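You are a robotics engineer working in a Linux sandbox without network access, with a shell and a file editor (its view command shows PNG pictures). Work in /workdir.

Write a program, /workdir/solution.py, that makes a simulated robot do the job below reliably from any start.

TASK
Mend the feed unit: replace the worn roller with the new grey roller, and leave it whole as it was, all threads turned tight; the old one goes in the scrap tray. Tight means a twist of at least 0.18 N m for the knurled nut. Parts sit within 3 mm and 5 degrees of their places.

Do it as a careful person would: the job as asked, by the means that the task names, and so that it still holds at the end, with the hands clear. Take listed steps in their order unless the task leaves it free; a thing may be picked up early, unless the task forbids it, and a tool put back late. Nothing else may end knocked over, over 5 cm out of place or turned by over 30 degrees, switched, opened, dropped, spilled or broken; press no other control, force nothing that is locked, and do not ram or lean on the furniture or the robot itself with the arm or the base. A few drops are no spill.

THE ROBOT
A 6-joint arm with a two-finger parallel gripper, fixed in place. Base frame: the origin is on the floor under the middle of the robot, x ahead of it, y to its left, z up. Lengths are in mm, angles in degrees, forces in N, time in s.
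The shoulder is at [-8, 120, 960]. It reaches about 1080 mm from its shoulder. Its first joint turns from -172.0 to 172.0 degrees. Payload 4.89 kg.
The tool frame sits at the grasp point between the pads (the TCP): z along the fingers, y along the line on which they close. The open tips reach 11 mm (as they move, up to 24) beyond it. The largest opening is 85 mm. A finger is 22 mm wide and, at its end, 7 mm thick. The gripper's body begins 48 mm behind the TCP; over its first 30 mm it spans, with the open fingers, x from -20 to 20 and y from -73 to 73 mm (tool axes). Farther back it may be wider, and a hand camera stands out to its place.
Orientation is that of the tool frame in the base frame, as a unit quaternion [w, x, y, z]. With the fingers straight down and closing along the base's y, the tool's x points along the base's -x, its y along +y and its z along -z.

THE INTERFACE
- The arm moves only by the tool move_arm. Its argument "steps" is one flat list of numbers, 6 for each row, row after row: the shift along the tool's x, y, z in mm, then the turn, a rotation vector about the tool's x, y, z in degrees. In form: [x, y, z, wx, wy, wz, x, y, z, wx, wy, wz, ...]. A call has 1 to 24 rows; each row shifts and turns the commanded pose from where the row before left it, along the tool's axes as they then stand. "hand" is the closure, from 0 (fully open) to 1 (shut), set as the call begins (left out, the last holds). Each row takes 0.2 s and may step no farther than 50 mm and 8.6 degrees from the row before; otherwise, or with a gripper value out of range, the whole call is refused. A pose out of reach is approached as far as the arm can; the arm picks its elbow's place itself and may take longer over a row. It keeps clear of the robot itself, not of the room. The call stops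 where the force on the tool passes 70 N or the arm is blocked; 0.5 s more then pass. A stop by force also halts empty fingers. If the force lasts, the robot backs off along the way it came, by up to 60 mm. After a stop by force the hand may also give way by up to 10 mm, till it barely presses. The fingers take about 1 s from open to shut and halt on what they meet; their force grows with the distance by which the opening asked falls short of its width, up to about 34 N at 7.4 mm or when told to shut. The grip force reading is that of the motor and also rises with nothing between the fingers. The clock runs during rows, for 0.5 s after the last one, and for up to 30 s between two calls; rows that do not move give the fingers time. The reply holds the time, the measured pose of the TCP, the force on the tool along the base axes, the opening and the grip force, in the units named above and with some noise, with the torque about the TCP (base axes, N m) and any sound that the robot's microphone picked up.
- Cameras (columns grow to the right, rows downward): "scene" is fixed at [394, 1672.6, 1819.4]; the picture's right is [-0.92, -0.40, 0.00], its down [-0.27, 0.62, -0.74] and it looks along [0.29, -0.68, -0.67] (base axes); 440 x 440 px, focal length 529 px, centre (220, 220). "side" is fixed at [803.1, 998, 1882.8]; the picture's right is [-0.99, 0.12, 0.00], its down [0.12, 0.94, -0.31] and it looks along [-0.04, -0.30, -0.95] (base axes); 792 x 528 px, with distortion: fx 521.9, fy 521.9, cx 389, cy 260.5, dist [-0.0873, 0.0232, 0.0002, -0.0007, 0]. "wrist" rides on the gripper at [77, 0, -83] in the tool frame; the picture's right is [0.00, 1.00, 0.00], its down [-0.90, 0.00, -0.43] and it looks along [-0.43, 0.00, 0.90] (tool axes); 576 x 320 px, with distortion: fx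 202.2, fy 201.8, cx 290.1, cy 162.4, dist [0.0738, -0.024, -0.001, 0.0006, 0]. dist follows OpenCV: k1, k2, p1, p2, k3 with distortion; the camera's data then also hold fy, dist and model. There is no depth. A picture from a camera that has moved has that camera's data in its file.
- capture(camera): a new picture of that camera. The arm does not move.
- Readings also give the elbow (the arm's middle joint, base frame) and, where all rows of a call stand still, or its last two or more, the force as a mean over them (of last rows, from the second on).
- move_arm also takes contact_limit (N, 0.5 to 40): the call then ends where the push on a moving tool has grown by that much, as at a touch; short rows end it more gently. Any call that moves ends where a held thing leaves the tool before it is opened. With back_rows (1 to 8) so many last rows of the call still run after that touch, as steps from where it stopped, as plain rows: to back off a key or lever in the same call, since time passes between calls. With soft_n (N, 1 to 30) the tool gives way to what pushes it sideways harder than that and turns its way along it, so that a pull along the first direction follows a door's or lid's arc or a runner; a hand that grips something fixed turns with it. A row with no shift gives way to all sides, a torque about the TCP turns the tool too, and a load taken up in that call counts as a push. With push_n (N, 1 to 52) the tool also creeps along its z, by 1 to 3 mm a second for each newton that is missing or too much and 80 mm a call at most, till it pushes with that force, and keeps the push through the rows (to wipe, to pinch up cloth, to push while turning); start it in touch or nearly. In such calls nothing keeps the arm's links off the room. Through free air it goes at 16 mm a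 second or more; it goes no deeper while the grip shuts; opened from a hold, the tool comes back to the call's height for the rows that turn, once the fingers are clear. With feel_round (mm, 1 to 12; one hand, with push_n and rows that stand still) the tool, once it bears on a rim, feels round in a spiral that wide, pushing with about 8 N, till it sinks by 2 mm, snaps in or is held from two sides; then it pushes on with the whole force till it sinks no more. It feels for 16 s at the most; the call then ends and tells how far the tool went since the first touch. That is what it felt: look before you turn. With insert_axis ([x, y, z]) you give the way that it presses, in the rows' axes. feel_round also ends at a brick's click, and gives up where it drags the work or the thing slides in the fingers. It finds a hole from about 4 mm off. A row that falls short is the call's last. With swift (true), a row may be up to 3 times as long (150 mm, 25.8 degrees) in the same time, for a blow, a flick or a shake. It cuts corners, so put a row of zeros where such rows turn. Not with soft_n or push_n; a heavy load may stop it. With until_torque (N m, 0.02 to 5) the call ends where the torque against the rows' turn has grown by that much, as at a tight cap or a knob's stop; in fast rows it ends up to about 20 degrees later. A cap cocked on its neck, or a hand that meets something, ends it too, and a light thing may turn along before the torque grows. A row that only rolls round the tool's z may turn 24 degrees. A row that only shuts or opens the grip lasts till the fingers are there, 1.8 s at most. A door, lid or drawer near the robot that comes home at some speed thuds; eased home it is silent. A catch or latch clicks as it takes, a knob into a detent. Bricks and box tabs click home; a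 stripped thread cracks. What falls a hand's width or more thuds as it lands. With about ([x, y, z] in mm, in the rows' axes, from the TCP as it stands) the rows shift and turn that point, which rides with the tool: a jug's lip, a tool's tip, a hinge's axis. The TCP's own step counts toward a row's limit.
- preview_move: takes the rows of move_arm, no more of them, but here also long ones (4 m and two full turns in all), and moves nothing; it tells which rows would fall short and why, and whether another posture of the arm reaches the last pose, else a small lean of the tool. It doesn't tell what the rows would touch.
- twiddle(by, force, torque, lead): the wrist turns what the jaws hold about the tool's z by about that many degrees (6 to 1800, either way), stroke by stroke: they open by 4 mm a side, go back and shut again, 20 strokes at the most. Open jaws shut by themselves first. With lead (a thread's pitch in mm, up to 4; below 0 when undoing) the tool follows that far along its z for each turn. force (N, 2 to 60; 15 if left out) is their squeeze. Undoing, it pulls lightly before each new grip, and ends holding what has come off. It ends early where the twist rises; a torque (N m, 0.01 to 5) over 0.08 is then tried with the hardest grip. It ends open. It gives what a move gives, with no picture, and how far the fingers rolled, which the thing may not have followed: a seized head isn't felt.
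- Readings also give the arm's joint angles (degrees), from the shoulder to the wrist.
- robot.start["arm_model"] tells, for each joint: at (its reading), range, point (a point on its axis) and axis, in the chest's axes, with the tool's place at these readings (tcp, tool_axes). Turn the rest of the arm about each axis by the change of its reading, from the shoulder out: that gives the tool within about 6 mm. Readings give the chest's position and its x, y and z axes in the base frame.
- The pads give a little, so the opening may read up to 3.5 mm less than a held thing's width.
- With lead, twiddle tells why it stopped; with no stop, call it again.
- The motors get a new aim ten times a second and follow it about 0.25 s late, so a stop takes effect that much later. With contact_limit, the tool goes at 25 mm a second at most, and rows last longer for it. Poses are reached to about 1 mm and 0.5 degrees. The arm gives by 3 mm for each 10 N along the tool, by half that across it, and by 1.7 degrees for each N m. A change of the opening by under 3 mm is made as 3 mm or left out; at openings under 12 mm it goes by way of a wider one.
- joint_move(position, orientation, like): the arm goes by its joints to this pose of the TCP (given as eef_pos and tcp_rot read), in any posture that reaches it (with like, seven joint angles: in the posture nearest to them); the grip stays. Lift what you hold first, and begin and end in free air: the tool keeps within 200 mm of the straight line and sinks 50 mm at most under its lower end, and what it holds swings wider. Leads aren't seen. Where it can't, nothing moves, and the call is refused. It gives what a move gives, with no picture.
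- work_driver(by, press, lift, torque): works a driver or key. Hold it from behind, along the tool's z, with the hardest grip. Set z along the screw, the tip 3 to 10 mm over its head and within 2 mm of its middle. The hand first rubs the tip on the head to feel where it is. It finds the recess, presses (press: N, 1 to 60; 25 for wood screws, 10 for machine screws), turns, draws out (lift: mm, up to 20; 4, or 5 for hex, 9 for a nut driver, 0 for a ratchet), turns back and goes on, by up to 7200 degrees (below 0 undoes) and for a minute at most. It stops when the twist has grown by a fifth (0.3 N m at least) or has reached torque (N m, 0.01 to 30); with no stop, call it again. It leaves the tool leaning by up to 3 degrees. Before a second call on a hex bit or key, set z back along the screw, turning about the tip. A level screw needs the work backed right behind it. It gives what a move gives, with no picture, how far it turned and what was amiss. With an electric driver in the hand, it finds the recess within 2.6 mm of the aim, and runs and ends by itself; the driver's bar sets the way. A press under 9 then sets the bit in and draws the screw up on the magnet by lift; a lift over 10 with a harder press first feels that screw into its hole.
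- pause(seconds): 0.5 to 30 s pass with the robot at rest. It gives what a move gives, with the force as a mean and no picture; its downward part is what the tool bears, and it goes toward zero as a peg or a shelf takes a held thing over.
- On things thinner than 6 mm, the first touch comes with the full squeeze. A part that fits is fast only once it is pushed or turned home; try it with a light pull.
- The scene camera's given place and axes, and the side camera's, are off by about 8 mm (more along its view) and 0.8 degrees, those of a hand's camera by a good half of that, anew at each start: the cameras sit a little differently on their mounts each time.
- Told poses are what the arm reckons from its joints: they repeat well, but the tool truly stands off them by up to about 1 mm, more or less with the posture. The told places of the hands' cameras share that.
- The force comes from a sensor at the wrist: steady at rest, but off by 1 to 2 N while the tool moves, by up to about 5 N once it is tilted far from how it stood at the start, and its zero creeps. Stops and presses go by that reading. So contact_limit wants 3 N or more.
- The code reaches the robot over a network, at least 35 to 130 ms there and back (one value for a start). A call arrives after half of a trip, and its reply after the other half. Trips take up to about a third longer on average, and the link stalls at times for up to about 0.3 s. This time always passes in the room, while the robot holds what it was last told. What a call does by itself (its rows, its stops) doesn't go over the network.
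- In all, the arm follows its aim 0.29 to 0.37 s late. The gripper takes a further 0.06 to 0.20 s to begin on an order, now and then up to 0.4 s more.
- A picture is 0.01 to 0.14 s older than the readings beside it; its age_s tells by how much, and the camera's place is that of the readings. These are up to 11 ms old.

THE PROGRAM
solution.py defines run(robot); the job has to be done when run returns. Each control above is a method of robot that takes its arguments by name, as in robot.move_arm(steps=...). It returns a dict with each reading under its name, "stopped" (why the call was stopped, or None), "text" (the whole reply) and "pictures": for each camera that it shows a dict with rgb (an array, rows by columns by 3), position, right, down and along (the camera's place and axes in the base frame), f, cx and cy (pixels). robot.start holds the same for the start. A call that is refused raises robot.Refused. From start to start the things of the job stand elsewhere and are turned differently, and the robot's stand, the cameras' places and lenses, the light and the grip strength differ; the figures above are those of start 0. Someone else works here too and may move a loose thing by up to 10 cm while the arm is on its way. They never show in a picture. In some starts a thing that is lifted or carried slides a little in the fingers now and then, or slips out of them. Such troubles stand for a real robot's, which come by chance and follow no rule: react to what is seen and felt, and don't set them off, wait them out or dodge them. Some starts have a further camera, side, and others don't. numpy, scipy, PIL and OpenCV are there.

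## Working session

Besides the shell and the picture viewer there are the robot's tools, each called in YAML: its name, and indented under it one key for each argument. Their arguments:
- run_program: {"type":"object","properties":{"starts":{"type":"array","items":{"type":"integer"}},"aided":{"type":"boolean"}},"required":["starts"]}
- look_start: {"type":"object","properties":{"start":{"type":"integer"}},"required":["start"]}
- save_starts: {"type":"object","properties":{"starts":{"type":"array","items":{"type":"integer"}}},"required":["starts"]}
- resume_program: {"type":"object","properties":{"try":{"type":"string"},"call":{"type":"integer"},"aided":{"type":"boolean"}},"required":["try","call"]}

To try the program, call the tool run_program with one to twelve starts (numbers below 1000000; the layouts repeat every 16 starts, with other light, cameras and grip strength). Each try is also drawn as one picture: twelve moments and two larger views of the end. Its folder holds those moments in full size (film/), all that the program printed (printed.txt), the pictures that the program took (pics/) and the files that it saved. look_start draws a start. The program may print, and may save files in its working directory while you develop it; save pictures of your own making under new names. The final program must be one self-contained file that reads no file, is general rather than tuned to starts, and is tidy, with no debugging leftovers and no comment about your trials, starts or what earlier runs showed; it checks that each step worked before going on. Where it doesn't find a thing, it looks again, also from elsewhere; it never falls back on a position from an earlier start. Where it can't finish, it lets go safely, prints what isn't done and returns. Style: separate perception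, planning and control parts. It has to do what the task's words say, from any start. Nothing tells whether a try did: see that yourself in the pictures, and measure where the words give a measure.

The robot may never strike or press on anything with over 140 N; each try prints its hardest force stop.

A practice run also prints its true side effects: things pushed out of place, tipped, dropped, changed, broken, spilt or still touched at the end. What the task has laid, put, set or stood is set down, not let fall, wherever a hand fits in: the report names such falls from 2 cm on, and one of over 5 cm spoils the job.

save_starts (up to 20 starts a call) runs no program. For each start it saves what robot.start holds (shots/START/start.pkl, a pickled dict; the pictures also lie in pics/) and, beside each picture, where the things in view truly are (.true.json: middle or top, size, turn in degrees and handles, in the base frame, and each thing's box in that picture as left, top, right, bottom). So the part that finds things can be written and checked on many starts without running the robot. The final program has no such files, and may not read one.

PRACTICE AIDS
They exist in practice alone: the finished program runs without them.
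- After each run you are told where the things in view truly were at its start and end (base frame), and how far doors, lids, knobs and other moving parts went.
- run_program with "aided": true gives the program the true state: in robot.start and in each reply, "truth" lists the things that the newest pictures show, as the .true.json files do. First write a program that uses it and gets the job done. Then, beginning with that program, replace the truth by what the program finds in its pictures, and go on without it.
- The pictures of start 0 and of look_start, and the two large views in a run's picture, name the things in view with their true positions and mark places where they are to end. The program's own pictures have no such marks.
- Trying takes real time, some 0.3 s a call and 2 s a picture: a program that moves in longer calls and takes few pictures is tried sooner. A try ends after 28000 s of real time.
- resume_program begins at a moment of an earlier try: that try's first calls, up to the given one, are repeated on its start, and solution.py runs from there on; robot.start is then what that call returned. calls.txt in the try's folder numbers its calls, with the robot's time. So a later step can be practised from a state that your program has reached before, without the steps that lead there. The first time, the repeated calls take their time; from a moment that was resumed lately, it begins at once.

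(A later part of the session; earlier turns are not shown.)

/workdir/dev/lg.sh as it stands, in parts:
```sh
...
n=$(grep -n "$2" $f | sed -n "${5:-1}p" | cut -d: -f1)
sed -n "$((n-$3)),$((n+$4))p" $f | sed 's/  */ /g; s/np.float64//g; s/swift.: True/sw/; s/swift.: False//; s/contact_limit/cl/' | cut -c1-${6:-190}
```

View /workdir/dev/v.png

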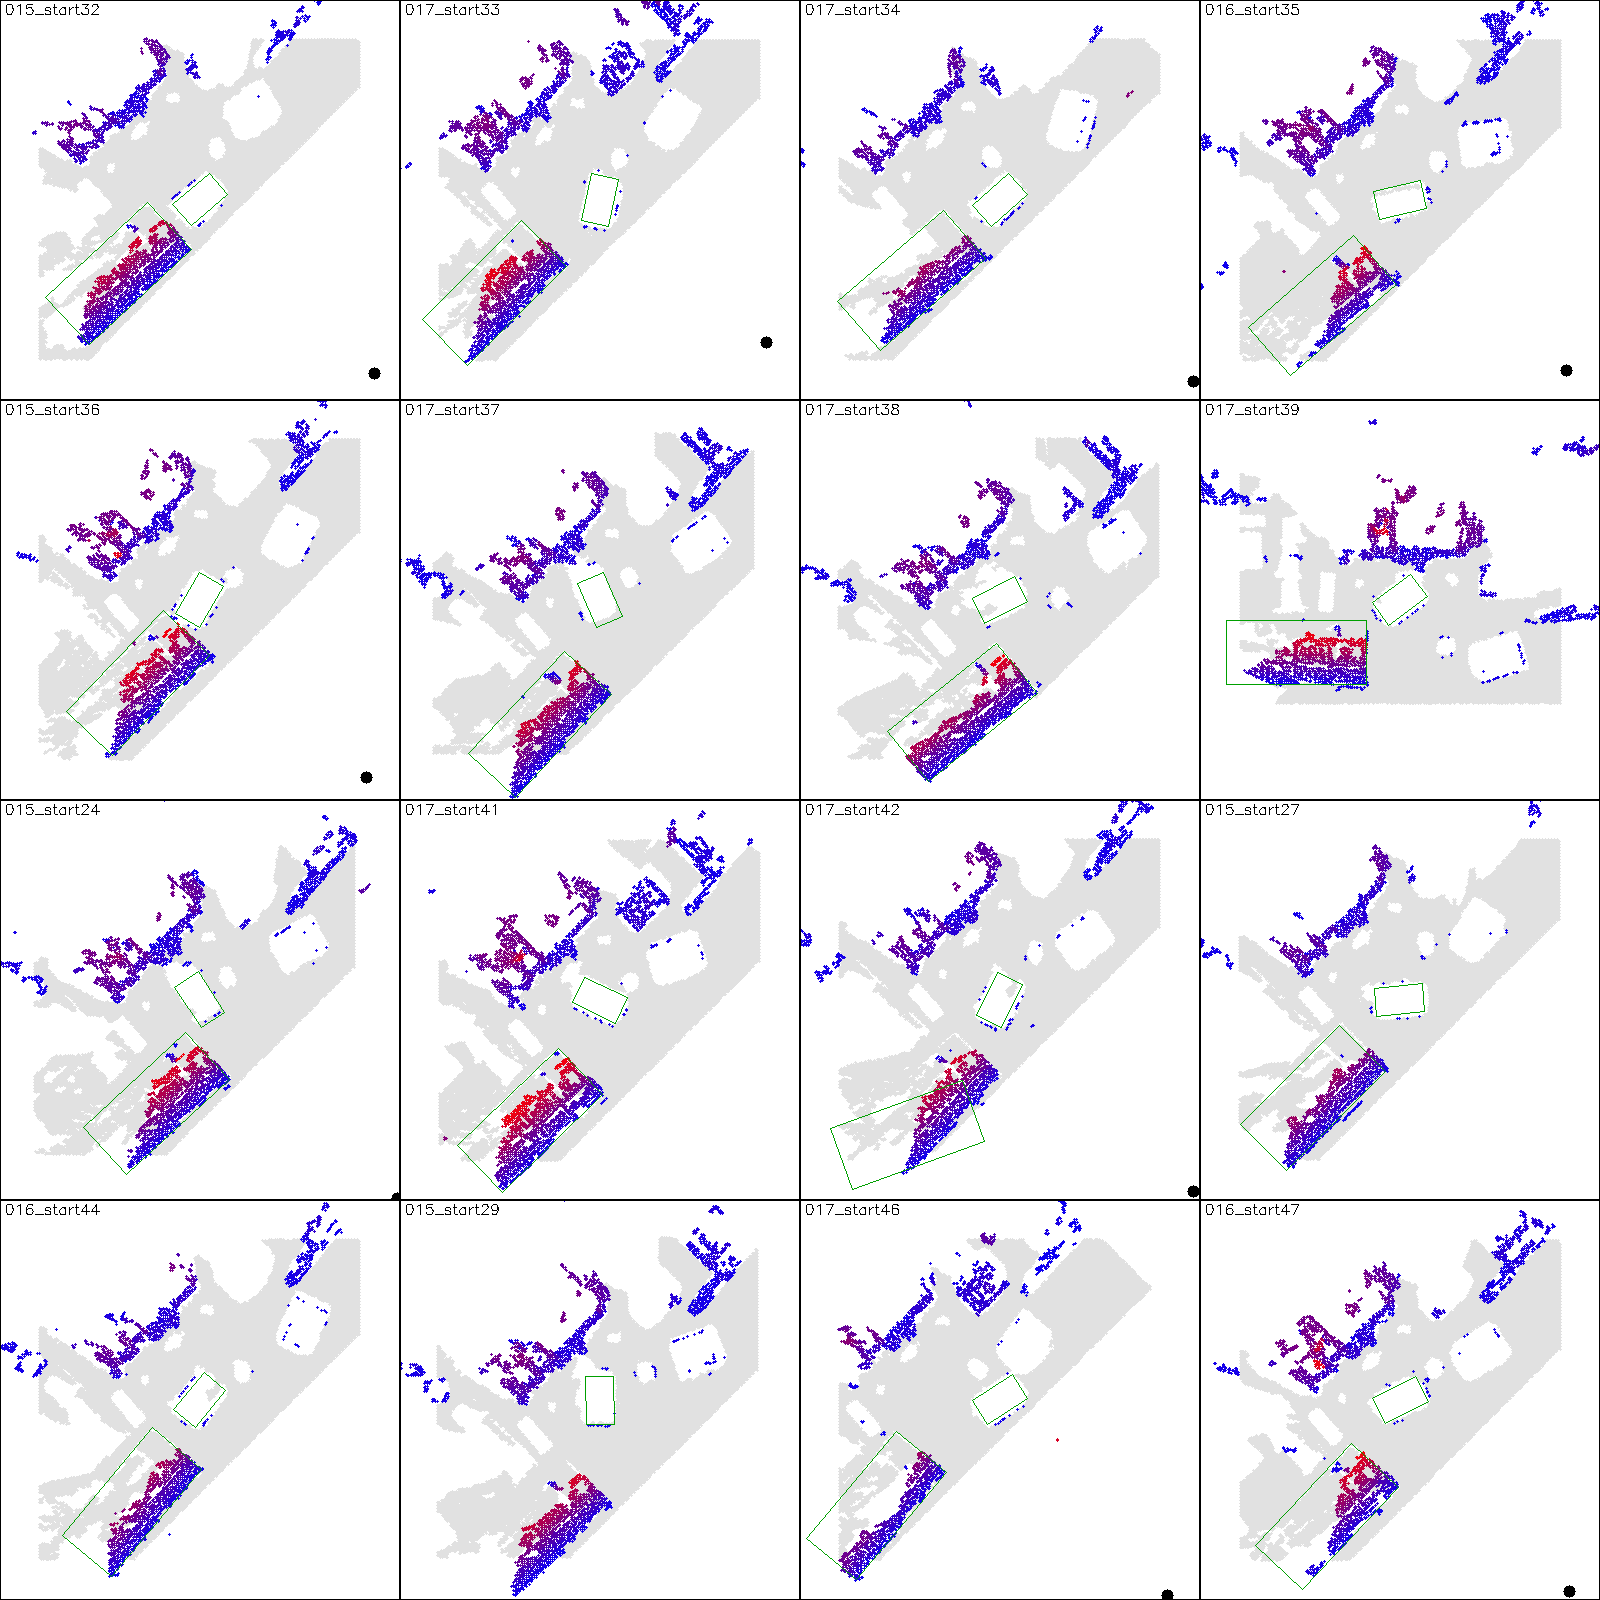

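```bash
cd /workdir; f() { grep -v "^ *[0-9]* *[0-9.]* *\. \|> travel\|> look_around\|draw_unit_near\|> fetch\|> descend\|> lift \|! fetch\|! fit\|! travel\|track_unit\|> hover_over" runs/$1/log.txt | sed 's/  */ /g; s/np.float64//g' | awk -v a=$2 -v b=$3 '$1>=a && $1<=b' | cut -c1-${4:-170}; }; grep -n "DROP\|DRAG\|! " runs/017_start39/log.txt | grep -v "! fetch\|! fit\|! travel" | sed 's/  */ /g' | cut -c1-110 | head -40; f 017_start42 370 450
```

```text
249: 201 356.9 !! DROP brass bush [738.1 -219.4 814.6 y125.0 t0.3] 15 29
252: 203 360.0 ! set_down Mishap('dropped on purpose')
253: 203 360.0 ! park Mishap('dropped on purpose')
254: 203 360.0 ! take_off Mishap('dropped on purpose')
354: 259 453.5 !! DROP brass bush [754.9 -215.2 832.5 y-22.6 t0.1] 4 18
357: 261 456.8 ! hover_over Mishap('dropped on purpose')
358: 261 456.8 ! put_on Mishap('dropped on purpose')
397: 280 486.6 ! hover_over Mishap('it slipped out of the fingers')
398: 280 486.6 ! put_on Mishap('it slipped out of the fingers')
432: 298 514.9 ! pick Mishap('the brass bush is not where it was')
472: 317 549.6 ! set_down Mishap("the hand didn't get to its place")
473: 317 549.6 ! park Mishap("the hand didn't get to its place")
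482: 318 552.9 ! set_down Mishap("the hand didn't get to its place")
483: 318 552.9 ! park Mishap("the hand didn't get to its place")
484: 318 552.9 ! recover Mishap("the hand didn't get to its place")
491: 319 556.1 ! set_down Mishap("the hand didn't get to its place")
492: 319 556.1 ! park Mishap("the hand didn't get to its place")
493: 319 556.1 ! recover Mishap("the hand didn't get to its place")
500: 320 559.3 ! set_down Mishap("the hand didn't get to its place")
501: 320 559.3 ! park Mishap("the hand didn't get to its place")
502: 320 559.3 ! recover Mishap("the hand didn't get to its place")
509: 321 562.9 ! set_down Mishap("the hand didn't get to its place")
510: 321 562.9 ! park Mishap("the hand didn't get to its place")
511: 321 562.9 ! recover Mishap("the hand didn't get to its place")
518: 322 565.5 ! set_down Mishap("the hand didn't get to its place")
519: 322 565.5 ! park Mishap("the hand didn't get to its place")
520: 322 565.5 ! recover Mishap("the hand didn't get to its place")
527: 323 567.5 ! set_down Mishap("the hand didn't get to its place")
528: 323 567.5 ! park Mishap("the hand didn't get to its place")
529: 323 567.5 ! recover Mishap("the hand didn't get to its place")
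536: 324 569.9 ! set_down Mishap("the hand didn't get to its place")
537: 324 569.9 ! park Mishap("the hand didn't get to its place")
538: 324 569.9 ! recover Mishap("the hand didn't get to its place")
834: 482 787.5 ! pick Mishap('the fingers missed the brass bush')
1303: 730 1121.4 ! lift Mishap('it slipped out of the fingers')
1304: 730 1121.4 ! pick Mishap('it slipped out of the fingers')
1697: 938 1403.9 ! lift Mishap('it slipped out of the fingers')
1698: 938 1403.9 ! pick Mishap('it slipped out of the fingers')
 371 622.5 = track bridge plate True [573.3 715.2 790.8 y134.6 t90.0] err [-0.7 0.2 -1.2] yaw -45.0 tilt 90 0.65/135 0.66/135 cpu 0.0
 374 625.4 = track bridge plate True [572.8 715.5 790.8 y134.6 t90.0] err [-1.2 0.5 -1.2] yaw -45.0 tilt 90 0.60/160 0.60/160 cpu 0.0
 375 627.1 ! pick Mishap('the fingers missed the bridge plate')
 375 627.1 > recover 
 377 630.5 > search bridge plate
 384 644.5 = is_seated bridge plate False err [ 61.1 -133.5 76.3] yaw -45.0 tilt 90 0.10/518 cpu 0.0
 384 644.5 = candidates bridge plate [('0.66', '[573.8 714.4 790.8 y134.7 t90.0]', 'err [-0.2 -0.6 -1.2] yaw -45.0 tilt 90'), ('0.28', '[613.1 561.9 805.3 y153.8 t0.0]', 
 384 644.5 > fit bridge plate
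 384 644.5 > pick bridge plate
 384 644.5 = plan_grip 28 [586.4 701.6 811.9 y134.7 t0.0] 36.0 cpu 0.0
 387 654.3 = track bridge plate True [574.2 714.3 790.8 y134.7 t90.0] err [ 0.2 -0.7 -1.2] yaw -45.0 tilt 90 0.85/149 0.85/149 cpu 0.0
 391 658.1 = track bridge plate True [573.9 714.3 790.8 y134.7 t90.0] err [-0.1 -0.7 -1.2] yaw -45.0 tilt 90 0.85/160 0.86/160 cpu 0.0
 392 659.6 ! pick Mishap('the fingers missed the bridge plate')
 392 659.6 > recover 
 394 663.3 > search bridge plate
 401 677.1 = is_seated bridge plate False err [ 61. -133.3 76.3] yaw -45.0 tilt 90 0.09/513 cpu 0.0
 401 677.1 = candidates bridge plate [('0.65', '[573.7 714.4 790.8 y134.8 t90.0]', 'err [-0.3 -0.6 -1.2] yaw -45.0 tilt 90'), ('0.28', '[613.2 562.0 805.3 y153.7 t0.0]', 
 401 677.1 > fit bridge plate
 401 677.1 > pick bridge plate
 401 677.1 = plan_grip 50 [561.8 726.5 812.4 y-45.2 t4.0] 36.0 cpu 0.0
 404 687.4 = track bridge plate True [573.6 714.7 790.8 y134.9 t90.0] err [-0.4 -0.3 -1.2] yaw -45.0 tilt 90 0.69/147 0.69/147 cpu 0.0
 407 690.3 = track bridge plate True [573.8 714.5 790.8 y134.9 t90.0] err [-0.2 -0.5 -1.2] yaw -45.0 tilt 90 0.61/160 0.61/160 cpu 0.0
 408 691.8 ! pick Mishap('the fingers missed the bridge plate')
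 408 691.8 > recover 
 410 695.3 > search bridge plate
 417 709.4 = is_seated bridge plate False err [ 61. -133.3 76.3] yaw -45.0 tilt 90 0.09/512 cpu 0.0
 417 709.4 = candidates bridge plate [] cpu 0.9
 423 723.5 = is_seated bridge plate False err [ 60.9 -133.3 76.3] yaw -45.0 tilt 90 0.12/998 cpu 0.0
 423 723.5 = candidates bridge plate [] cpu 1.7
 429 746.8 = is_seated bridge plate False err [ 60.8 -133.3 76.3] yaw -45.0 tilt 90 0.11/1058 cpu 0.1
 429 746.8 = candidates bridge plate [] cpu 2.3
 435 764.1 = is_seated bridge plate False err [ 60.9 -133.4 76.3] yaw -45.0 tilt 90 0.10/1572 cpu 0.1
 435 764.1 = candidates bridge plate [] cpu 2.2
 441 779.6 = is_seated bridge plate False err [ 60.9 -133.4 76.3] yaw -45.0 tilt 90 0.10/1876 cpu 0.1
 441 779.6 = candidates bridge plate [] cpu 2.4
 447 802.4 = is_seated bridge plate False err [ 60.8 -133.4 76.3] yaw -45.0 tilt 90 0.11/2352 cpu 0.1
 447 802.4 = candidates bridge plate [] cpu 3.1
 447 802.4 ! search GiveUp('the bridge plate was not found')
 447 802.4 > leave_off 
 447 802.4 > recover 
```

```bash
cd /workdir && wc -l src/* && cat build.sh && cat src/a_model.py && cat src/e_plan.py
```

```text
   205 src/a_model.py
   239 src/b_view.py
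   186 src/c_search.py
    93 src/d_room.py
   241 src/d_scene.py
   396 src/e_plan.py
   151 src/f_control.py
   639 src/g_job.py
  2150 total
#!/bin/sh
cd /workdir
case "$1" in
 final) cat src/[a-z]_*.py > solution.py;;
 stress) cat src/[a-z]_*.py dev/tail.py dev/stress.py > solution.py;;
 *) cat src/[a-z]_*.py dev/tail.py > solution.py;;
esac
python -m py_compile solution.py && wc -l solution.py
"""Replaces the worn roller of the feed unit with the new grey one.

The file has five parts: the geometry of the things, perception, planning, control and the job.
Lengths are in mm, angles in degrees, forces in N and torques in N m. A pose is a 4 x 4 matrix.
"""
import copy
from contextlib import suppress
from dataclasses import dataclass, field

import cv2
import numpy as np
from scipy import ndimage
from scipy.spatial import cKDTree
from scipy.spatial.transform import Rotation

# ======================================================================================
# Geometry
# ======================================================================================

UP = np.array([0.0, 0.0, 1.0])


def rotation(vector):
    return Rotation.from_rotvec(vector, degrees=True).as_matrix()


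def rotation_vector(matrix):
    return Rotation.from_matrix(matrix).as_rotvec(degrees=True)


def frame(position=(0, 0, 0), axes=None):
    pose = np.eye(4)
    pose[:3, 3] = position
    if axes is not None:
        pose[:3, :3] = axes
    return pose


def upright(position, yaw=0.0):
    return frame(position, rotation(UP * yaw))


def transform(pose, points):
    return np.asarray(points, float) @ pose[:3, :3].T + pose[:3, 3]


def inverse(pose):
    return frame(-pose[:3, :3].T @ pose[:3, 3], pose[:3, :3].T)


def shifted(pose, shift):
    return frame(pose[:3, 3] + shift, pose[:3, :3])


def unit_vector(vector):
    return vector / np.maximum(np.linalg.norm(vector, axis=-1, keepdims=True), 1e-9)


def heading(angle):
    return np.array([np.cos(np.radians(angle)), np.sin(np.radians(angle)), 0.0])


def bearing(vector):
    return float(np.degrees(np.arctan2(vector[1], vector[0])))


def wrap(angle, period=360.0):
    return (angle + period / 2) % period - period / 2


def yaw_of(pose):
    return bearing(pose[:3, 0])


def tilt_of(pose):
    """The angle between a pose's z axis and the vertical, either way up."""
    return float(np.degrees(np.arccos(min(1.0, abs(pose[2, 2])))))


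def gap(a, b):
    """The level distance between two poses."""
    return float(np.linalg.norm(a[:2, 3] - b[:2, 3]))


def distance(a, b):
    return float(np.linalg.norm(a[:3, 3] - b[:3, 3]))


def angle_between(a, b):
    return float(np.linalg.norm(rotation_vector(a[:3, :3] @ b[:3, :3].T)))


def ring(radius, z, x=0.0, count=36):
    angles = np.linspace(0, 2 * np.pi, count, endpoint=False)
    return np.stack([x + radius * np.cos(angles), radius * np.sin(angles), np.full(count, z)], 1)


def rounded_rectangle(length, width, corner, z):
    angles = np.linspace(0, np.pi / 2, 5)
    points = []
    for quarter, (sx, sy) in enumerate([(1, 1), (-1, 1), (-1, -1), (1, -1)]):
        for angle in angles + quarter * np.pi / 2:
            points.append([sx * (length / 2 - corner) + corner * np.cos(angle),
                           sy * (width / 2 - corner) + corner * np.sin(angle), z])
    return np.array(points)


@dataclass
class Solid:
    """A convex body: points that span it, and the rims and holes on its flat faces.

    A rim or hole is (closed line of points, +1 on the top face or -1 on the bottom face).
    """
    hull: np.ndarray
    rims: list = field(default_factory=list)
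    holes: list = field(default_factory=list)
    weight: float = 1.0

    def moved(self, x=0.0, z=0.0):
        shift = np.array([x, 0.0, z])
        return Solid(self.hull + shift, [(line + shift, side) for line, side in self.rims],
                     [(line + shift, side) for line, side in self.holes], self.weight)


def turned(profile, bore=0.0, weight=1.0):
    """A body of revolution from (radius, z) pairs, the same at both ends."""
    hull = np.vstack([ring(r, side * z) for r, z in profile for side in (1, -1)])
    radius, top = max(profile, key=lambda pair: pair[1])
    return Solid(hull, [(ring(radius, side * top), side) for side in (1, -1)],
                 [(ring(bore, side * top), side) for side in (1, -1) if bore], weight)


def slab(length, width, height, corner, holes=(), weight=1.0):
    faces = [(rounded_rectangle(length, width, corner, side * height / 2), side) for side in (1, -1)]
    bores = [(ring(r, side * height / 2, x), side) for x, r in holes for side in (1, -1)]
    return Solid(np.vstack([line for line, _ in faces]), faces, bores, weight)


@dataclass(frozen=True, eq=False)
class Kind:
    """A kind of loose part. Its frame is at its middle, with z along its bore."""
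    name: str
    solids: list
    length: float
    width: float
    height: float
    colour: str
    seat: float       # height of its middle over the bench, in the assembled unit

    @property
    def hull(self):
        return np.vstack([solid.hull for solid in self.solids])

    @property
    def round(self):
        return self.length == self.width


STUD_SPACING = 52.0
STUD_TOP = 102.0
SHAFT_TOP = 96.0
BASE_TOP = 22.0
THREAD_PITCH = 1.0
THREAD_LENGTH = 6.0

ROLLER_BODY = turned([(14.5, 20.0), (17.6, 16.6), (18.1, 4.0)], bore=4.3)
NUT_HEAD = Solid(np.vstack([ring(r, z) for r, z in ((12.1, 7), (13, 6.1), (13, -1.7), (12.1, -2.6))]),
                 [(ring(12.1, 7), 1), (ring(12.1, -2.6), -1)], [(ring(3.2, 7), 1)])
NUT_HUB = Solid(np.vstack([ring(6.8, -2.6), ring(6.8, -7)]), [(ring(6.8, -7), -1)], [(ring(3.2, -7), -1)])
NUT = Kind("knurled nut", [NUT_HEAD, NUT_HUB], 26, 26, 14, "steel", 101.0)
PLATE = Kind("bridge plate", [slab(130, 24, 9, 6, [(-STUD_SPACING, 3.8), (0, 4.2), (STUD_SPACING, 3.8)])],
             130, 24, 9, "dark", 89.5)
BUSH = Kind("brass bush", [turned([(11.0, 6.0)], bore=4.3)], 22, 22, 12, "brass", 78.0)
WORN_ROLLER = Kind("worn roller", [ROLLER_BODY], 36, 36, 40, "brown", 52.0)
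GREY_ROLLER = Kind("grey roller", [ROLLER_BODY], 36, 36, 40, "dark", 52.0)
TRAY = Kind("scrap tray", [slab(126, 96, 28, 7)], 126, 96, 28, "red", 0.0)
TRAY_FLOOR = 4.0
TRAY_WALLS = [np.array([(x, y, z) for x in xs for y in ys for z in (-14, 14)]) * [side, side, 1]
              for xs, ys in (((60, 64), (-49, 49)), ((-64, 64), (45, 49))) for side in (1, -1)]

# The unit's frame lies on the bench under the shaft, with x toward a stud.
BARE_UNIT = [slab(143, 83, BASE_TOP, 1).moved(z=BASE_TOP / 2),
             turned([(22.0, 5.0)], weight=0.3).moved(z=27.0),
             turned([(4.0, 31.0)], weight=0.5).moved(z=SHAFT_TOP - 33.0)]
for stud in (-STUD_SPACING, STUD_SPACING):
    BARE_UNIT += [Solid(np.vstack([ring(10.6, BASE_TOP, stud), ring(8.5, BASE_TOP + 6, stud)]), weight=0.5),
                  turned([(8.0, 29.0)]).moved(stud, 56.0), turned([(3.0, 8.5)]).moved(stud, STUD_TOP - 8.5)]


def seat_offset(kind, stud=0):
    return frame((stud * STUD_SPACING, 0, kind.seat))


def unit_solids(fitted):
    """The solids of the unit with these (kind, stud) parts on it; stud is -1 or 1, or 0 for the shaft."""
    return BARE_UNIT + [solid.moved(stud * STUD_SPACING, kind.seat) for kind, stud in fitted for solid in kind.solids]


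def off_upright(kind, pose):
    """The angle by which a part would have to be tipped to stand as it does in the unit; only a nut has a top."""
    return 180 - tilt_of(pose) if kind is NUT and pose[2, 2] < 0 else tilt_of(pose)


def lowest_point(kind, pose):
    return transform(pose, kind.hull)[:, 2].min()


# ======================================================================================
# Planning
# ======================================================================================

POINTING_DOWN = np.diag([-1.0, 1.0, -1.0])
TIP_GAP = 2.0          # the fingertips stay this far above a part's underside
FINGER_ROOM = 12.0     # the jaws open this much wider than a part, or half as much in a narrow place
STEEPEST_LEAN = 45.0


def tool_down(position, yaw, lean=0.0):
    """The tool pointing down; at yaw 0 its camera is on the -x side. It leans about its closing line."""
    return frame(position, rotation(UP * yaw) @ POINTING_DOWN @ rotation([0, lean, 0]))


def backed_off(tool, length):
    return shifted(tool, -length * tool[:3, 2])


class ArmShape:
    """What the arm can reach, from its model."""

    def __init__(self, start):
        model = start["arm_model"]
        chest = frame(start["chest position"], np.array(start["chest axes"]).T)
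        points, axes = transform(chest, model["point"]), np.array(model["axis"]) @ chest[:3, :3].T
        links = np.diff(points[[1, 3, 4]], axis=0)
        self.origin = points[0]
        self.span = np.linalg.norm(np.cross(links, axes[1]), axis=1).sum()
        self.side = (points[5] - points[0]) @ axes[1]
        self.wrist = abs((points[6] - points[5]) @ axes[5])
        self.hand = (transform(chest, model["tcp"]) - points[5]) @ axes[6]
        self.roll_limit = min(np.abs(model["range"][6])) - 8

    def azimuth(self, point):
        return bearing(point - self.origin)

    def radius(self, point):
        return float(np.linalg.norm((point - self.origin)[:2]))

    def polar(self, azimuth, radius, z):
        return np.append((self.origin + radius * heading(azimuth))[:2], z)

    def posture(self, tool):
        """The first joint's angle, the wrist's roll, the length left to stretch, and the wrist's frame."""
        x, z = tool[:3, 0], tool[:3, 2]
        centre = tool[:3, 3] - self.hand * z
        swing = self.azimuth(centre) - np.degrees(np.arcsin(self.side / max(self.radius(centre), self.side)))
        inward = unit_vector(np.cross(heading(swing + 90), z))
        end = centre + self.wrist * inward - self.origin
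        roll = np.degrees(np.arctan2(np.cross(inward, x) @ z, inward @ x))
        wrist = frame(centre, np.stack([inward, np.cross(z, inward), z], 1))
        return swing, roll, self.span - np.hypot(end @ heading(swing), end[2]), wrist

    def reaches(self, tool, spare=5.0):
        _, roll, left, _ = self.posture(tool)
        return left >= spare and abs(roll) <= self.roll_limit

    def drawn_in(self, tool, spare=5.0):
        """The pose, moved toward the robot as far as is needed to reach it."""
        for _ in range(20):
            missing = spare - self.posture(tool)[2]
            if missing <= 0:
                break
            tool = shifted(tool, -(missing + 0.2) * heading(self.azimuth(tool[:3, 3])))
        return tool

    def split(self, tool):
        """The tool's yaw, counted the way the wrist winds, and the rotation vector of its lean."""
        axis = np.cross(-UP, tool[:3, 2])
        lean = unit_vector(axis) * np.degrees(np.arctan2(np.linalg.norm(axis), -tool[2, 2]))
        swing, roll, _, _ = self.posture(tool)
        yaw = bearing(-rotation(-lean) @ tool[:3, 0])
        return swing - roll + wrap(yaw - swing + roll), lean

    def blend(self, start, goal, shares):
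        """Poses between two, turning the way that the wrist can."""
        (yaw0, lean0), (yaw1, lean1) = self.split(start), self.split(goal)
        return [frame(start[:3, 3] + share * (goal[:3, 3] - start[:3, 3]),
                      rotation(lean0 + share * (lean1 - lean0)) @ rotation(UP * (yaw0 + share * (yaw1 - yaw0)))
                      @ POINTING_DOWN) for share in shares]

    def turn_between(self, start, goal):
        (yaw0, lean0), (yaw1, lean1) = self.split(start), self.split(goal)
        return abs(yaw1 - yaw0) + np.linalg.norm(lean1 - lean0)


def box_points(x, y, z, spacing):
    """Points on the surface of a box, given its three (low, high) ranges."""
    steps = [np.linspace(low, high, int(np.ceil((high - low) / spacing)) + 1) for low, high in (x, y, z)]
    points = np.stack(np.meshgrid(*steps, indexing="ij"), -1)
    surface = np.ones(points.shape[:3], bool)
    surface[1:-1, 1:-1, 1:-1] = False
    return points[surface]


WRIST_POINTS = box_points((-65, 160), (-48, 48), (0, 45), 16)


def hand_points(opening):
    """Points on the gripper and its camera, in the tool frame."""
    half, tip = opening / 2, finger_reach(opening)
    finger = np.vstack([box_points((-11, 11), (half, half + 8), (tip - 10, tip), 4),
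                        box_points((-11, 11), (half, half + 13), (tip - 40, tip - 10), 6),
                        box_points((-18, 18), (half, half + 29), (-45, tip - 40), 8),
                        box_points((-20, 20), (0, 59 + opening / 6), (-85, -48), 8)])
    return np.vstack([finger, finger * [1, -1, 1], box_points((-38, 38), (-38, 38), (-130, -85), 10),
                      box_points((38, 98), (-18, 18), (-120, -85), 8),
                      box_points((-60, -38), (-25, 25), (-120, -82), 8)])


class Terrain:
    """The heights of everything on the bench, grown sideways by each of several margins."""
    MARGINS = (2, 6, 12, 20)
    PENALTIES = (300, 30, 8, 2)

    def __init__(self, shape, centre, tops, bodies):
        self.shape, self.bench, self.grid = shape, centre[2], Grid(centre, 560, 2.0)
        heights = np.full(self.grid.xy.shape[:2], self.bench, np.float32)
        index = self.grid.index(tops)
        np.maximum.at(heights, (index[:, 1], index[:, 0]), tops[:, 2] + 4)
        heights = cv2.dilate(heights, np.ones((3, 3), np.uint8))
        for points in bodies:
            cover = np.zeros_like(heights)
            cv2.fillConvexPoly(cover, cv2.convexHull(self.grid.index(points)), float(points[:, 2].max()))
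            heights = np.maximum(heights, cover)
        self.layers = [cv2.dilate(heights, cv2.getStructuringElement(cv2.MORPH_ELLIPSE, (margin + 1,) * 2))
                       for margin in self.MARGINS]

    def depths(self, points):
        """For each margin and each of these points in the base frame, how deep it lies in the terrain."""
        index = self.grid.index(points)
        return np.array([layer[index[:, 1], index[:, 0]] for layer in self.layers]) - points[:, 2]

    def overlaps(self, tool, points):
        """The same for points of the hand, given in the tool frame, and for those of the wrist."""
        return self.depths(np.vstack([transform(tool, points), transform(self.shape.posture(tool)[3], WRIST_POINTS)]))

    def penalty(self, depths):
        hits = np.sum(depths > 0, 1)
        return float(np.dot(self.PENALTIES, (hits > 0) + hits / 100))

    def cost(self, tool, points):
        return self.penalty(self.overlaps(tool, points))


def plan_route(terrain, start, goal, points, layer, headroom):
    """Poses along the straight way from start to goal, as low as the terrain lets the points pass."""
    shape = terrain.shape
    length = gap(start, goal) + 1.3 * shape.turn_between(start, goal)
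    if length < 8:
        return [goal]
    shares = np.linspace(0, 1, int(length / 8) + 2)
    poses = shape.blend(start, goal, shares)
    run = shares * length
    free_at_ends = [np.sum(terrain.overlaps(end, points).max(1) <= 0) - 1 for end in (start, goal)]
    layers = np.minimum(layer, np.minimum(free_at_ends[0] + run // 16, free_at_ends[1] + (length - run) // 16))
    heights = np.full(len(poses), min(start[2, 3], goal[2, 3]))
    heights[[0, -1]] = start[2, 3], goal[2, 3]
    for _ in range(2):
        for index, (pose, margin) in enumerate(zip(poses, layers.astype(int))):
            if margin >= 0:
                needed = pose[2, 3] + terrain.overlaps(pose, points)[margin].max() + headroom
                heights[index] = max(heights[index], needed)
        heights = np.max(heights - 2.5 * np.abs(run[:, None] - run), 1)
        poses = [shape.drawn_in(shifted(pose, UP * (z - pose[2, 3])), 3.0) for pose, z in zip(poses, heights)]
    return poses + [goal]


def cheapest(options):
    """The choice of the lowest cost among (cost, choice) pairs, or None."""
    return min(options, key=lambda option: option[0], default=(0, None))[1]


def grip_at(kind, pose, yaw, lean=0.0):
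    """The tool pose that takes the part through its middle, as deep as its underside allows."""
    tool = tool_down(pose[:3, 3], yaw, lean)
    under = pose[2, 3] - lowest_point(kind, pose) if kind.round else kind.height / 2
    room = under - TIP_GAP - 11 * abs(tool[2, 0])
    beyond = max(room / -tool[2, 2], 2.0)
    uphill = (beyond * -tool[2, 2] - room) / np.copysign(max(abs(tool[2, 0]), 0.5), tool[2, 0])
    return shifted(backed_off(tool, finger_reach(kind.width) - beyond), uphill * tool[:3, 0])


def safe_tilt(kind):
    """A part that is let go with less tilt than this comes to stand on its end."""
    return 0.55 * np.degrees(np.arctan2(kind.width - 4, kind.height))


def tilt_in_hand(kind, held):
    """How far from upright a held part is when the tool points down."""
    return off_upright(kind, frame(axes=POINTING_DOWN) @ held)


def approaches(kind, pose):
    """The (cost, yaw, lean) of the ways to come at a part so that it can be stood upright, or else on its side."""
    if not kind.round:
        return [(3 * abs(lean), yaw_of(pose) + turn, lean) for turn in (0, 180) for lean in (0, -4, 4, -12, 12)]
    if off_upright(kind, pose) < 8:
        return [(8 * abs(lean) ** 0.8, yaw, side * lean)
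                for yaw in range(0, 360, 10) for lean in (0, 5, 10, 18, 30) for side in ((1, -1) if lean else (1,))]
    if off_upright(kind, pose) > 150:
        return [(0.0, yaw, side * STEEPEST_LEAN) for yaw in range(0, 360, 10) for side in (1, -1)]
    ways = []
    for yaw in bearing(pose[:3, 2]) + np.array([0, 180]):
        for lean in np.linspace(-STEEPEST_LEAN, STEEPEST_LEAN, 19):
            left = tilt_in_hand(kind, inverse(tool_down((0, 0, 0), yaw, lean)) @ pose) - STEEPEST_LEAN
            ways.append((0.2 * abs(lean) + 0.6 * max(left, 0) + 100 * (left > safe_tilt(kind)), yaw, lean))
    return ways


def grip_choices(kind, pose):
    """The (cost, tool pose, opening) of the grips on a part, also off its middle, higher up and with little room."""
    choices = []
    for cost, yaw, lean in approaches(kind, pose):
        tool = grip_at(kind, pose, yaw, lean)
        way, offsets, rate = (heading(yaw), (0, -4, 4), 6) if kind.round else (pose[:3, 0], range(-54, 55, 9), 1.5)
        choices += [(cost + rate * abs(offset) + 2 * rise + 5 * (FINGER_ROOM - room),
                     shifted(tool, offset * way + rise * UP), kind.width + room)
                    for offset in offsets for room in (FINGER_ROOM, FINGER_ROOM / 2)
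                    for rise in (0, 22, 28) if rise == 0 or rise < kind.height - 10]
    return sorted(choices, key=lambda choice: choice[0])


def plan_grip(terrain, kind, pose, now, lift, dislike):
    """The (cost, tool pose, opening) of the best grip on a part from which the hand can rise by `lift`."""
    shape, best, hands = terrain.shape, (np.inf, None, None), {}
    for cost, tool, opening in grip_choices(kind, pose):
        if cost < best[0] and shape.reaches(tool) and shape.reaches(shifted(tool, UP * lift), 3.0):
            if opening not in hands:
                hands[opening] = hand_points(opening)
            cost += terrain.cost(tool, hands[opening]) + 0.02 * shape.turn_between(now, tool) + dislike(tool)
            best = min(best, (cost, tool, opening), key=lambda choice: choice[0])
    return best


def plan_drag(terrain, bench, kind, pose):
    """The (cost, tool pose, shift) with which the shut fingers press on a part and draw it into the open."""
    body, points, options = transform(pose, body_points(kind)), hand_points(0), [(np.inf, None, None)]
    body = body[body[:, 2] > pose[2, 3] - 1]
    top = body[np.linalg.norm(body[:, :2] - pose[:2, 3], axis=1) < 16, 2].max(initial=pose[2, 3])
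    for shift in (35 * heading(angle) for angle in range(0, 360, 20)):
        cost = sum(terrain.penalty(terrain.depths(body + share * shift)) for share in (0.3, 0.6, 1.0)) / 3
        cost += 5 * max(0, 40 - bench.grid.value(bench.from_edge, body + shift).min())
        for yaw in range(0, 360, 20):
            tools = [tool_down((*(pose[:3, 3] + way)[:2], top + finger_reach(0)), yaw) for way in (0, shift)]
            if all(terrain.shape.reaches(shifted(tool, UP * 30)) for tool in tools):
                options.append((cost + sum(terrain.cost(tool, points) for tool in tools), tools[0], shift))
    return min(options, key=lambda option: option[0])


def like_any(tool, grips):
    """A cost for each of these grips that has the fingers at about the same places as the tool."""
    return 150 * sum(gap(tool, grip) < 12 and abs(tool[:3, 1] @ grip[:3, 1]) > 0.9 for grip in grips)


def plan_strokes(terrain, position):
    """The lowest and highest yaw between which the hand can turn a nut at this place."""
    shape, points = terrain.shape, hand_points(NUT.width + FINGER_ROOM)
    swing = shape.posture(tool_down(position, 0))[0]
    yaws = swing + np.arange(-165, 166, 15)
    costs = [terrain.cost(tool_down(position, yaw), points) for yaw in yaws]
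    options = []
    for count in (12, 10, 8, 6, 4):
        for first in range(len(yaws) - count):
            part = costs[first:first + count + 1]
            cost = max(part) + np.mean(part) + 5 * (12 - count) + 0.003 * abs(yaws[first + count // 2] - swing)
            options.append((cost, (yaws[first], yaws[first + count])))
    return cheapest(options)


def standing_tool(kind, held, position, yaw):
    """The tool pose at this yaw that brings the held part most nearly upright, its underside at the position."""
    axis = held[:3, 2] if kind is NUT or held[2, 2] < 0 else -held[:3, 2]
    lean = np.clip(np.degrees(np.arctan2(axis[0], -axis[2])), -STEEPEST_LEAN, STEEPEST_LEAN)
    tool = tool_down((0, 0, 0), yaw, lean if abs(lean) > 1.5 else 0.0)
    part = tool @ held
    bottom = min(lowest_point(kind, part), transform(tool, hand_points(kind.width))[:, 2].min() - 0.5)
    return shifted(tool, np.asarray(position) - [part[0, 3], part[1, 3], bottom])


def plan_parking(terrain, bench, kind, held, now, unit, neighbours):
    """The tool pose that stands the held part on a bare spot near the unit, clear of the neighbours' points."""
    shape, points = terrain.shape, hand_points(kind.width + FINGER_ROOM)
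    spots = Grid(unit[:3, 3], 360, 12.0).xy.reshape(-1, 2)
    apart = cKDTree(neighbours[:, :2]).query(spots)[0]
    inland = bench.grid.value(bench.from_edge, spots)
    usable = (bench.grid.value(bench.from_clutter, spots) > kind.width / 2 + 8) & (apart > kind.width / 2 + 30)
    costs = (0.04 * np.linalg.norm(spots - unit[:2, 3], axis=1) + 0.02 * np.linalg.norm(spots - now[:2, 3], axis=1)
             + 0.15 * np.maximum(0, 120 - inland) + 0.3 * np.maximum(0, 65 - apart)
             + 0.08 * np.maximum(0, np.linalg.norm(spots - shape.origin[:2], axis=1) - shape.span))
    stances = [standing_tool(kind, held, (0, 0, terrain.bench), yaw) for yaw in range(0, 360, 15)]
    line = np.outer(np.linspace(-0.5, 0.5, 9), [kind.length - kind.width, 0, 0])
    best = (np.inf, None)
    for index in sorted(np.flatnonzero(usable & (inland > 45)), key=costs.__getitem__)[:400]:
        for stance in stances:
            if costs[index] >= best[0]:
                return best[1]
            tool = shifted(stance, np.append(spots[index], 0))
            footprint = transform(tool @ held, line)
            if (bench.grid.value(bench.from_clutter, footprint).min() > kind.width / 2 + 6
                    and np.linalg.norm(footprint[:, None, :2] - neighbours[:, :2], axis=2).min() > kind.width / 2 + 30
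                    and shape.reaches(shifted(tool, UP * 60), 15.0)):
                cost = costs[index] + terrain.cost(tool, points) + 0.03 * shape.turn_between(now, tool)
                best = min(best, (cost, tool), key=lambda option: option[0])
    return best[1]


def body_points(kind):
    """Points all over a part, in its own frame."""
    ranges = [(-size / 2, size / 2) for size in (kind.length, kind.width, kind.height)]
    return kind.hull if kind.round else box_points(*ranges, 6)


def plan_fitting(terrain, kind, held, seat, now, lift):
    """The tool pose that brings the held part to its seat, from `lift` above."""
    shape, points = terrain.shape, hand_points(kind.width + FINGER_ROOM)
    options = []
    for turn in range(0, 360, 10) if kind.round else (0, 180):
        tool = seat @ upright((0, 0, 0), turn) @ inverse(held)
        if shape.reaches(tool) and shape.reaches(shifted(tool, UP * lift), 3.0):
            cost = terrain.cost(tool, points) + 0.01 * shape.turn_between(now, tool)
            options.append((cost + (side_on(seat, tool) if kind.round else turn), tool))
    return cheapest(options)


def side_on(unit, tool):
    """A cost that is least where the fingers close across the unit, clear of its pillars."""
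    return 10 * abs(tool[:3, 1] @ unit[:3, 0])


def plan_outlooks(terrain, target, height, count):
    """Tool poses at this height over a point, turned as many different ways as there is room for."""
    shape, points = terrain.shape, hand_points(85)
    for rise in range(0, 300, 30):
        position = shape.drawn_in(tool_down(target + UP * (height + rise), 0), 10.0)[:3, 3]
        swing = shape.posture(tool_down(position, 0))[0]
        tools = [tool_down(position, swing + turn) for turn in range(-140, 141, 20)]
        tools = [tool for tool in tools if terrain.overlaps(tool, points)[-1].max() < -10]
        if len(tools) >= 2 * count:
            return [tools[int(index)] for index in np.linspace(0, len(tools) - 1, count)]
    return []


def plan_draw(shape, unit):
    """The shift of the unit toward the robot that brings both its nuts well within reach."""
    inward = -heading(shape.azimuth(unit[:3, 3]))
    for length in range(0, 46, 3):
        nuts = [shifted(unit @ seat_offset(NUT, stud), inward * length) for stud in (-1, 1)]
        if all(shape.posture(shifted(grip_at(NUT, nut, 0), UP * 28))[2] >= (8 if length else 3) for nut in nuts):
            return inward * length
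    return None


def plan_sliding(terrain, kind, seat, shift):
    """The tool pose that holds a seated roller across the unit while the unit is shifted."""
    tools = [grip_at(kind, seat, yaw_of(seat) + turn) for turn in (0, 180)]
    points = hand_points(kind.width + FINGER_ROOM)
    return cheapest([(terrain.cost(tool, points) + terrain.cost(shifted(tool, shift), points), tool)
                     for tool in tools if terrain.shape.reaches(tool)])


def carrying(tool, held, place):
    """The pose nearest to `tool` that brings the held part upright to the place, and for a long part in line."""
    part = tool @ held
    down = part[:3, 2] * np.sign(part[2, 2])
    axis = np.cross(down, UP)
    axes = rotation(unit_vector(axis) * np.degrees(np.arcsin(np.linalg.norm(axis)))) @ tool[:3, :3]
    return frame(place[:3, 3] - axes @ held[:3, 3], axes)


def follow_part(kind, tool, before, now):
    """A grip that was planned for the part at one pose, carried over to where it is now."""
    turn = wrap(yaw_of(now) - yaw_of(before)) if not kind.round or tilt_of(now) > 8 else 0.0
    return upright(now[:3, 3], turn) @ shifted(tool, -before[:3, 3])


def filled(body):
    """Points all along a body's level outline."""
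    outline = cv2.convexHull(body[:, :2].astype(np.float32))[:, 0].astype(float)
    return spread_along(outline, outline, 8.0)[0]


def plan_scrapping(terrain, kind, held, place, now):
    """The tool pose that stands the held part as near to the place as can be reached."""
    shape, points = terrain.shape, hand_points(kind.width + FINGER_ROOM)
    options = []
    for inward in range(0, 25, 6):
        bottom = place[:3, 3] - inward * heading(shape.azimuth(place[:3, 3])) - UP * kind.height / 2
        for yaw in range(0, 360, 15):
            tool = standing_tool(kind, held, bottom, yaw)
            if shape.reaches(shifted(tool, UP * 45), 3.0):
                options.append((terrain.cost(tool, points) + 0.03 * shape.turn_between(now, tool) + inward, tool))
    return cheapest(options)
```

```bash
cd /workdir && cat src/f_control.py
```

```text
# ======================================================================================
# Control
# ======================================================================================

class Mishap(Exception):
    """A step went wrong in a way that another attempt may put right."""


class GiveUp(Exception):
    """The job can't be finished."""


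class Arm:
    """Moves the tool to poses in the base frame and keeps track of the commanded one."""

    def __init__(self, robot, shape):
        self.robot, self.shape, self.reply = robot, shape, robot.start
        self.aim = self.pose
        self.eye = transform(inverse(self.pose), robot.start["pictures"]["wrist"]["position"])
        self.mount = np.zeros(6)
        self.width_held = None
        self.unloaded = np.zeros(6)
        self.wary = self.shut = False

    @property
    def pose(self):
        w, x, y, z = self.reply["tcp_rot"]
        return frame(self.reply["eef_pos"], Rotation.from_quat([x, y, z, w]).as_matrix())

    @property
    def opening(self):
        return self.reply["opening"]

    @property
    def yaw(self):
        return self.shape.split(self.pose)[0]

    @property
    def push(self):
        """The level force on the tool, beyond what it was before the fingers shut."""
        return (self.reply["force"] - self.unloaded[:3]) * [1, 1, 0]

    @property
    def twist(self):
        """The torque that resists turning clockwise as seen from above."""
        return self.reply["moment"][2] - self.unloaded[5]

    def call(self, rows, **options):
        """Runs up to 24 rows. Returns why they were stopped, or None."""
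        try:
            self.reply = self.robot.move_arm(steps=[float(value) for row in rows for value in row], **options)
        except self.robot.Refused as refusal:
            raise Mishap(f"a move was refused ({refusal})") from refusal
        start = self.aim
        for row in rows:
            self.aim = self.aim @ frame(row[:3], rotation(row[3:]))
        stopped = self.reply["stopped"]
        if stopped and "row's line" in stopped:
            way = unit_vector(self.aim[:3, 3] - start[:3, 3])
            self.aim = shifted(start, way * (way @ (self.pose[:3, 3] - start[:3, 3])))
        elif stopped:
            self.aim = self.pose
        if distance(self.pose, self.aim) > 8 or angle_between(self.pose, self.aim) > 4:
            self.aim = self.pose
        if self.width_held and (self.opening < self.width_held - 7 or "left the tool" in (stopped or "")):
            self.width_held = None
            raise Mishap("it slipped out of the fingers")
        return stopped

    def follow(self, poses, step, turn=8.0, rest=0, **options):
        """Goes through the poses, by at most `step` and `turn` a row. Returns why it was stopped, or None."""
        poses = [self.aim] + list(poses)
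        run = np.cumsum([0] + [max(distance(a, b) / step, self.shape.turn_between(a, b) / turn, 1e-6)
                               for a, b in zip(poses, poses[1:])])
        rows, reached = [], self.aim
        for at in np.linspace(0, run[-1], int(np.ceil(run[-1])) + 1)[1:]:
            piece = min(np.searchsorted(run, at), len(run) - 1) - 1
            share = (at - run[piece]) / (run[piece + 1] - run[piece])
            change = inverse(reached) @ self.shape.blend(poses[piece], poses[piece + 1], [share])[0]
            rows.append(np.round(np.append(change[:3, 3], rotation_vector(change[:3, :3])), 1))
            reached = reached @ frame(rows[-1][:3], rotation(rows[-1][3:]))
        rows += [np.zeros(6)] * rest
        for first in range(0, len(rows), 24):
            stopped = self.call(rows[first:first + 24], **options)
            if stopped:
                return stopped
        return None

    def move(self, poses, step, turn=8.0):
        """Goes through the poses in free air and comes to rest. Once it has met something, it always feels its way."""
        options = {"contact_limit": 15.0} if self.wary else {}
        stopped = self.follow(poses, step, turn, rest=1, swift=turn > 8.0, **options)
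        if stopped or distance(self.pose, poses[-1]) > 6:
            self.wary = True
            raise Mishap("the hand didn't get to its place")

    def settle(self, goal):
        """Takes out what the arm's measured pose still lacks, sideways and in angle."""
        for _ in range(2):
            askew = angle_between(self.pose, goal) > 0.45
            if gap(self.pose, goal) < 0.55 and not askew:
                break
            self.aim = frame(np.append(self.pose[:2, 3], self.aim[2, 3]), (self.pose if askew else self.aim)[:3, :3])
            self.follow([shifted(goal, UP * (self.aim[2, 3] - goal[2, 3]))], 5.0)

    def feel_to(self, goal, step, limit=5.0):
        """Goes straight to the pose unless it meets something. Returns whether it did meet something."""
        return self.follow([goal], step, contact_limit=limit) is not None

    def feel_round(self, radius):
        """Presses down and circles till a held part finds its peg. Returns whether it was felt to."""
        stopped = self.call([np.zeros(6)] * 2, push_n=10, feel_round=radius)
        self.aim = self.pose
        return "it sank" in (stopped or "")

    def drag(self, shift):
        """Presses down on what is under the fingers and draws it along by this shift."""
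        self.call([np.zeros(6)] * 2, push_n=8)
        self.aim = self.pose
        self.follow([shifted(self.aim, shift)], 3.0, push_n=8, contact_limit=15.0)
        self.aim = self.pose

    def roll(self, angle, advance=0.0, turn=22.5, **options):
        """Turns the tool clockwise, as seen from above, while it goes down by `advance`."""
        shares = np.linspace(0, 1, int(np.ceil(abs(angle) / turn)) + 1)
        rows = np.diff(np.round(np.outer(shares, [0, 0, advance, 0, 0, angle]), 1), axis=0)
        return self.call(rows, **options)

    def open_to(self, width):
        self.width_held, self.shut = None, False
        if abs(self.opening - width) > 1.0:
            self.call([np.zeros(6)], hand=float(np.clip(1 - width / 85, 0, 1)))

    def close(self):
        self.width_held, self.shut = None, True
        self.unloaded = np.append(self.reply["force"], self.reply["moment"])
        self.call([np.zeros(6)], hand=1.0)

    def grip(self, width):
        """Shuts the fingers. Returns whether they hold something of about this width."""
        self.close()
        if abs(self.opening - width + 0.7) < 3.0:
            self.width_held = self.opening
        return self.width_held is not None

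    def look(self):
        """A view whose place is reckoned from the tool's, so that what it shows agrees with where the tool goes."""
        picture = self.robot.capture(camera="wrist")["pictures"]["wrist"]
        return View(dict(picture, position=transform(self.pose, self.eye)), self.pose, self.opening, self.mount)
```

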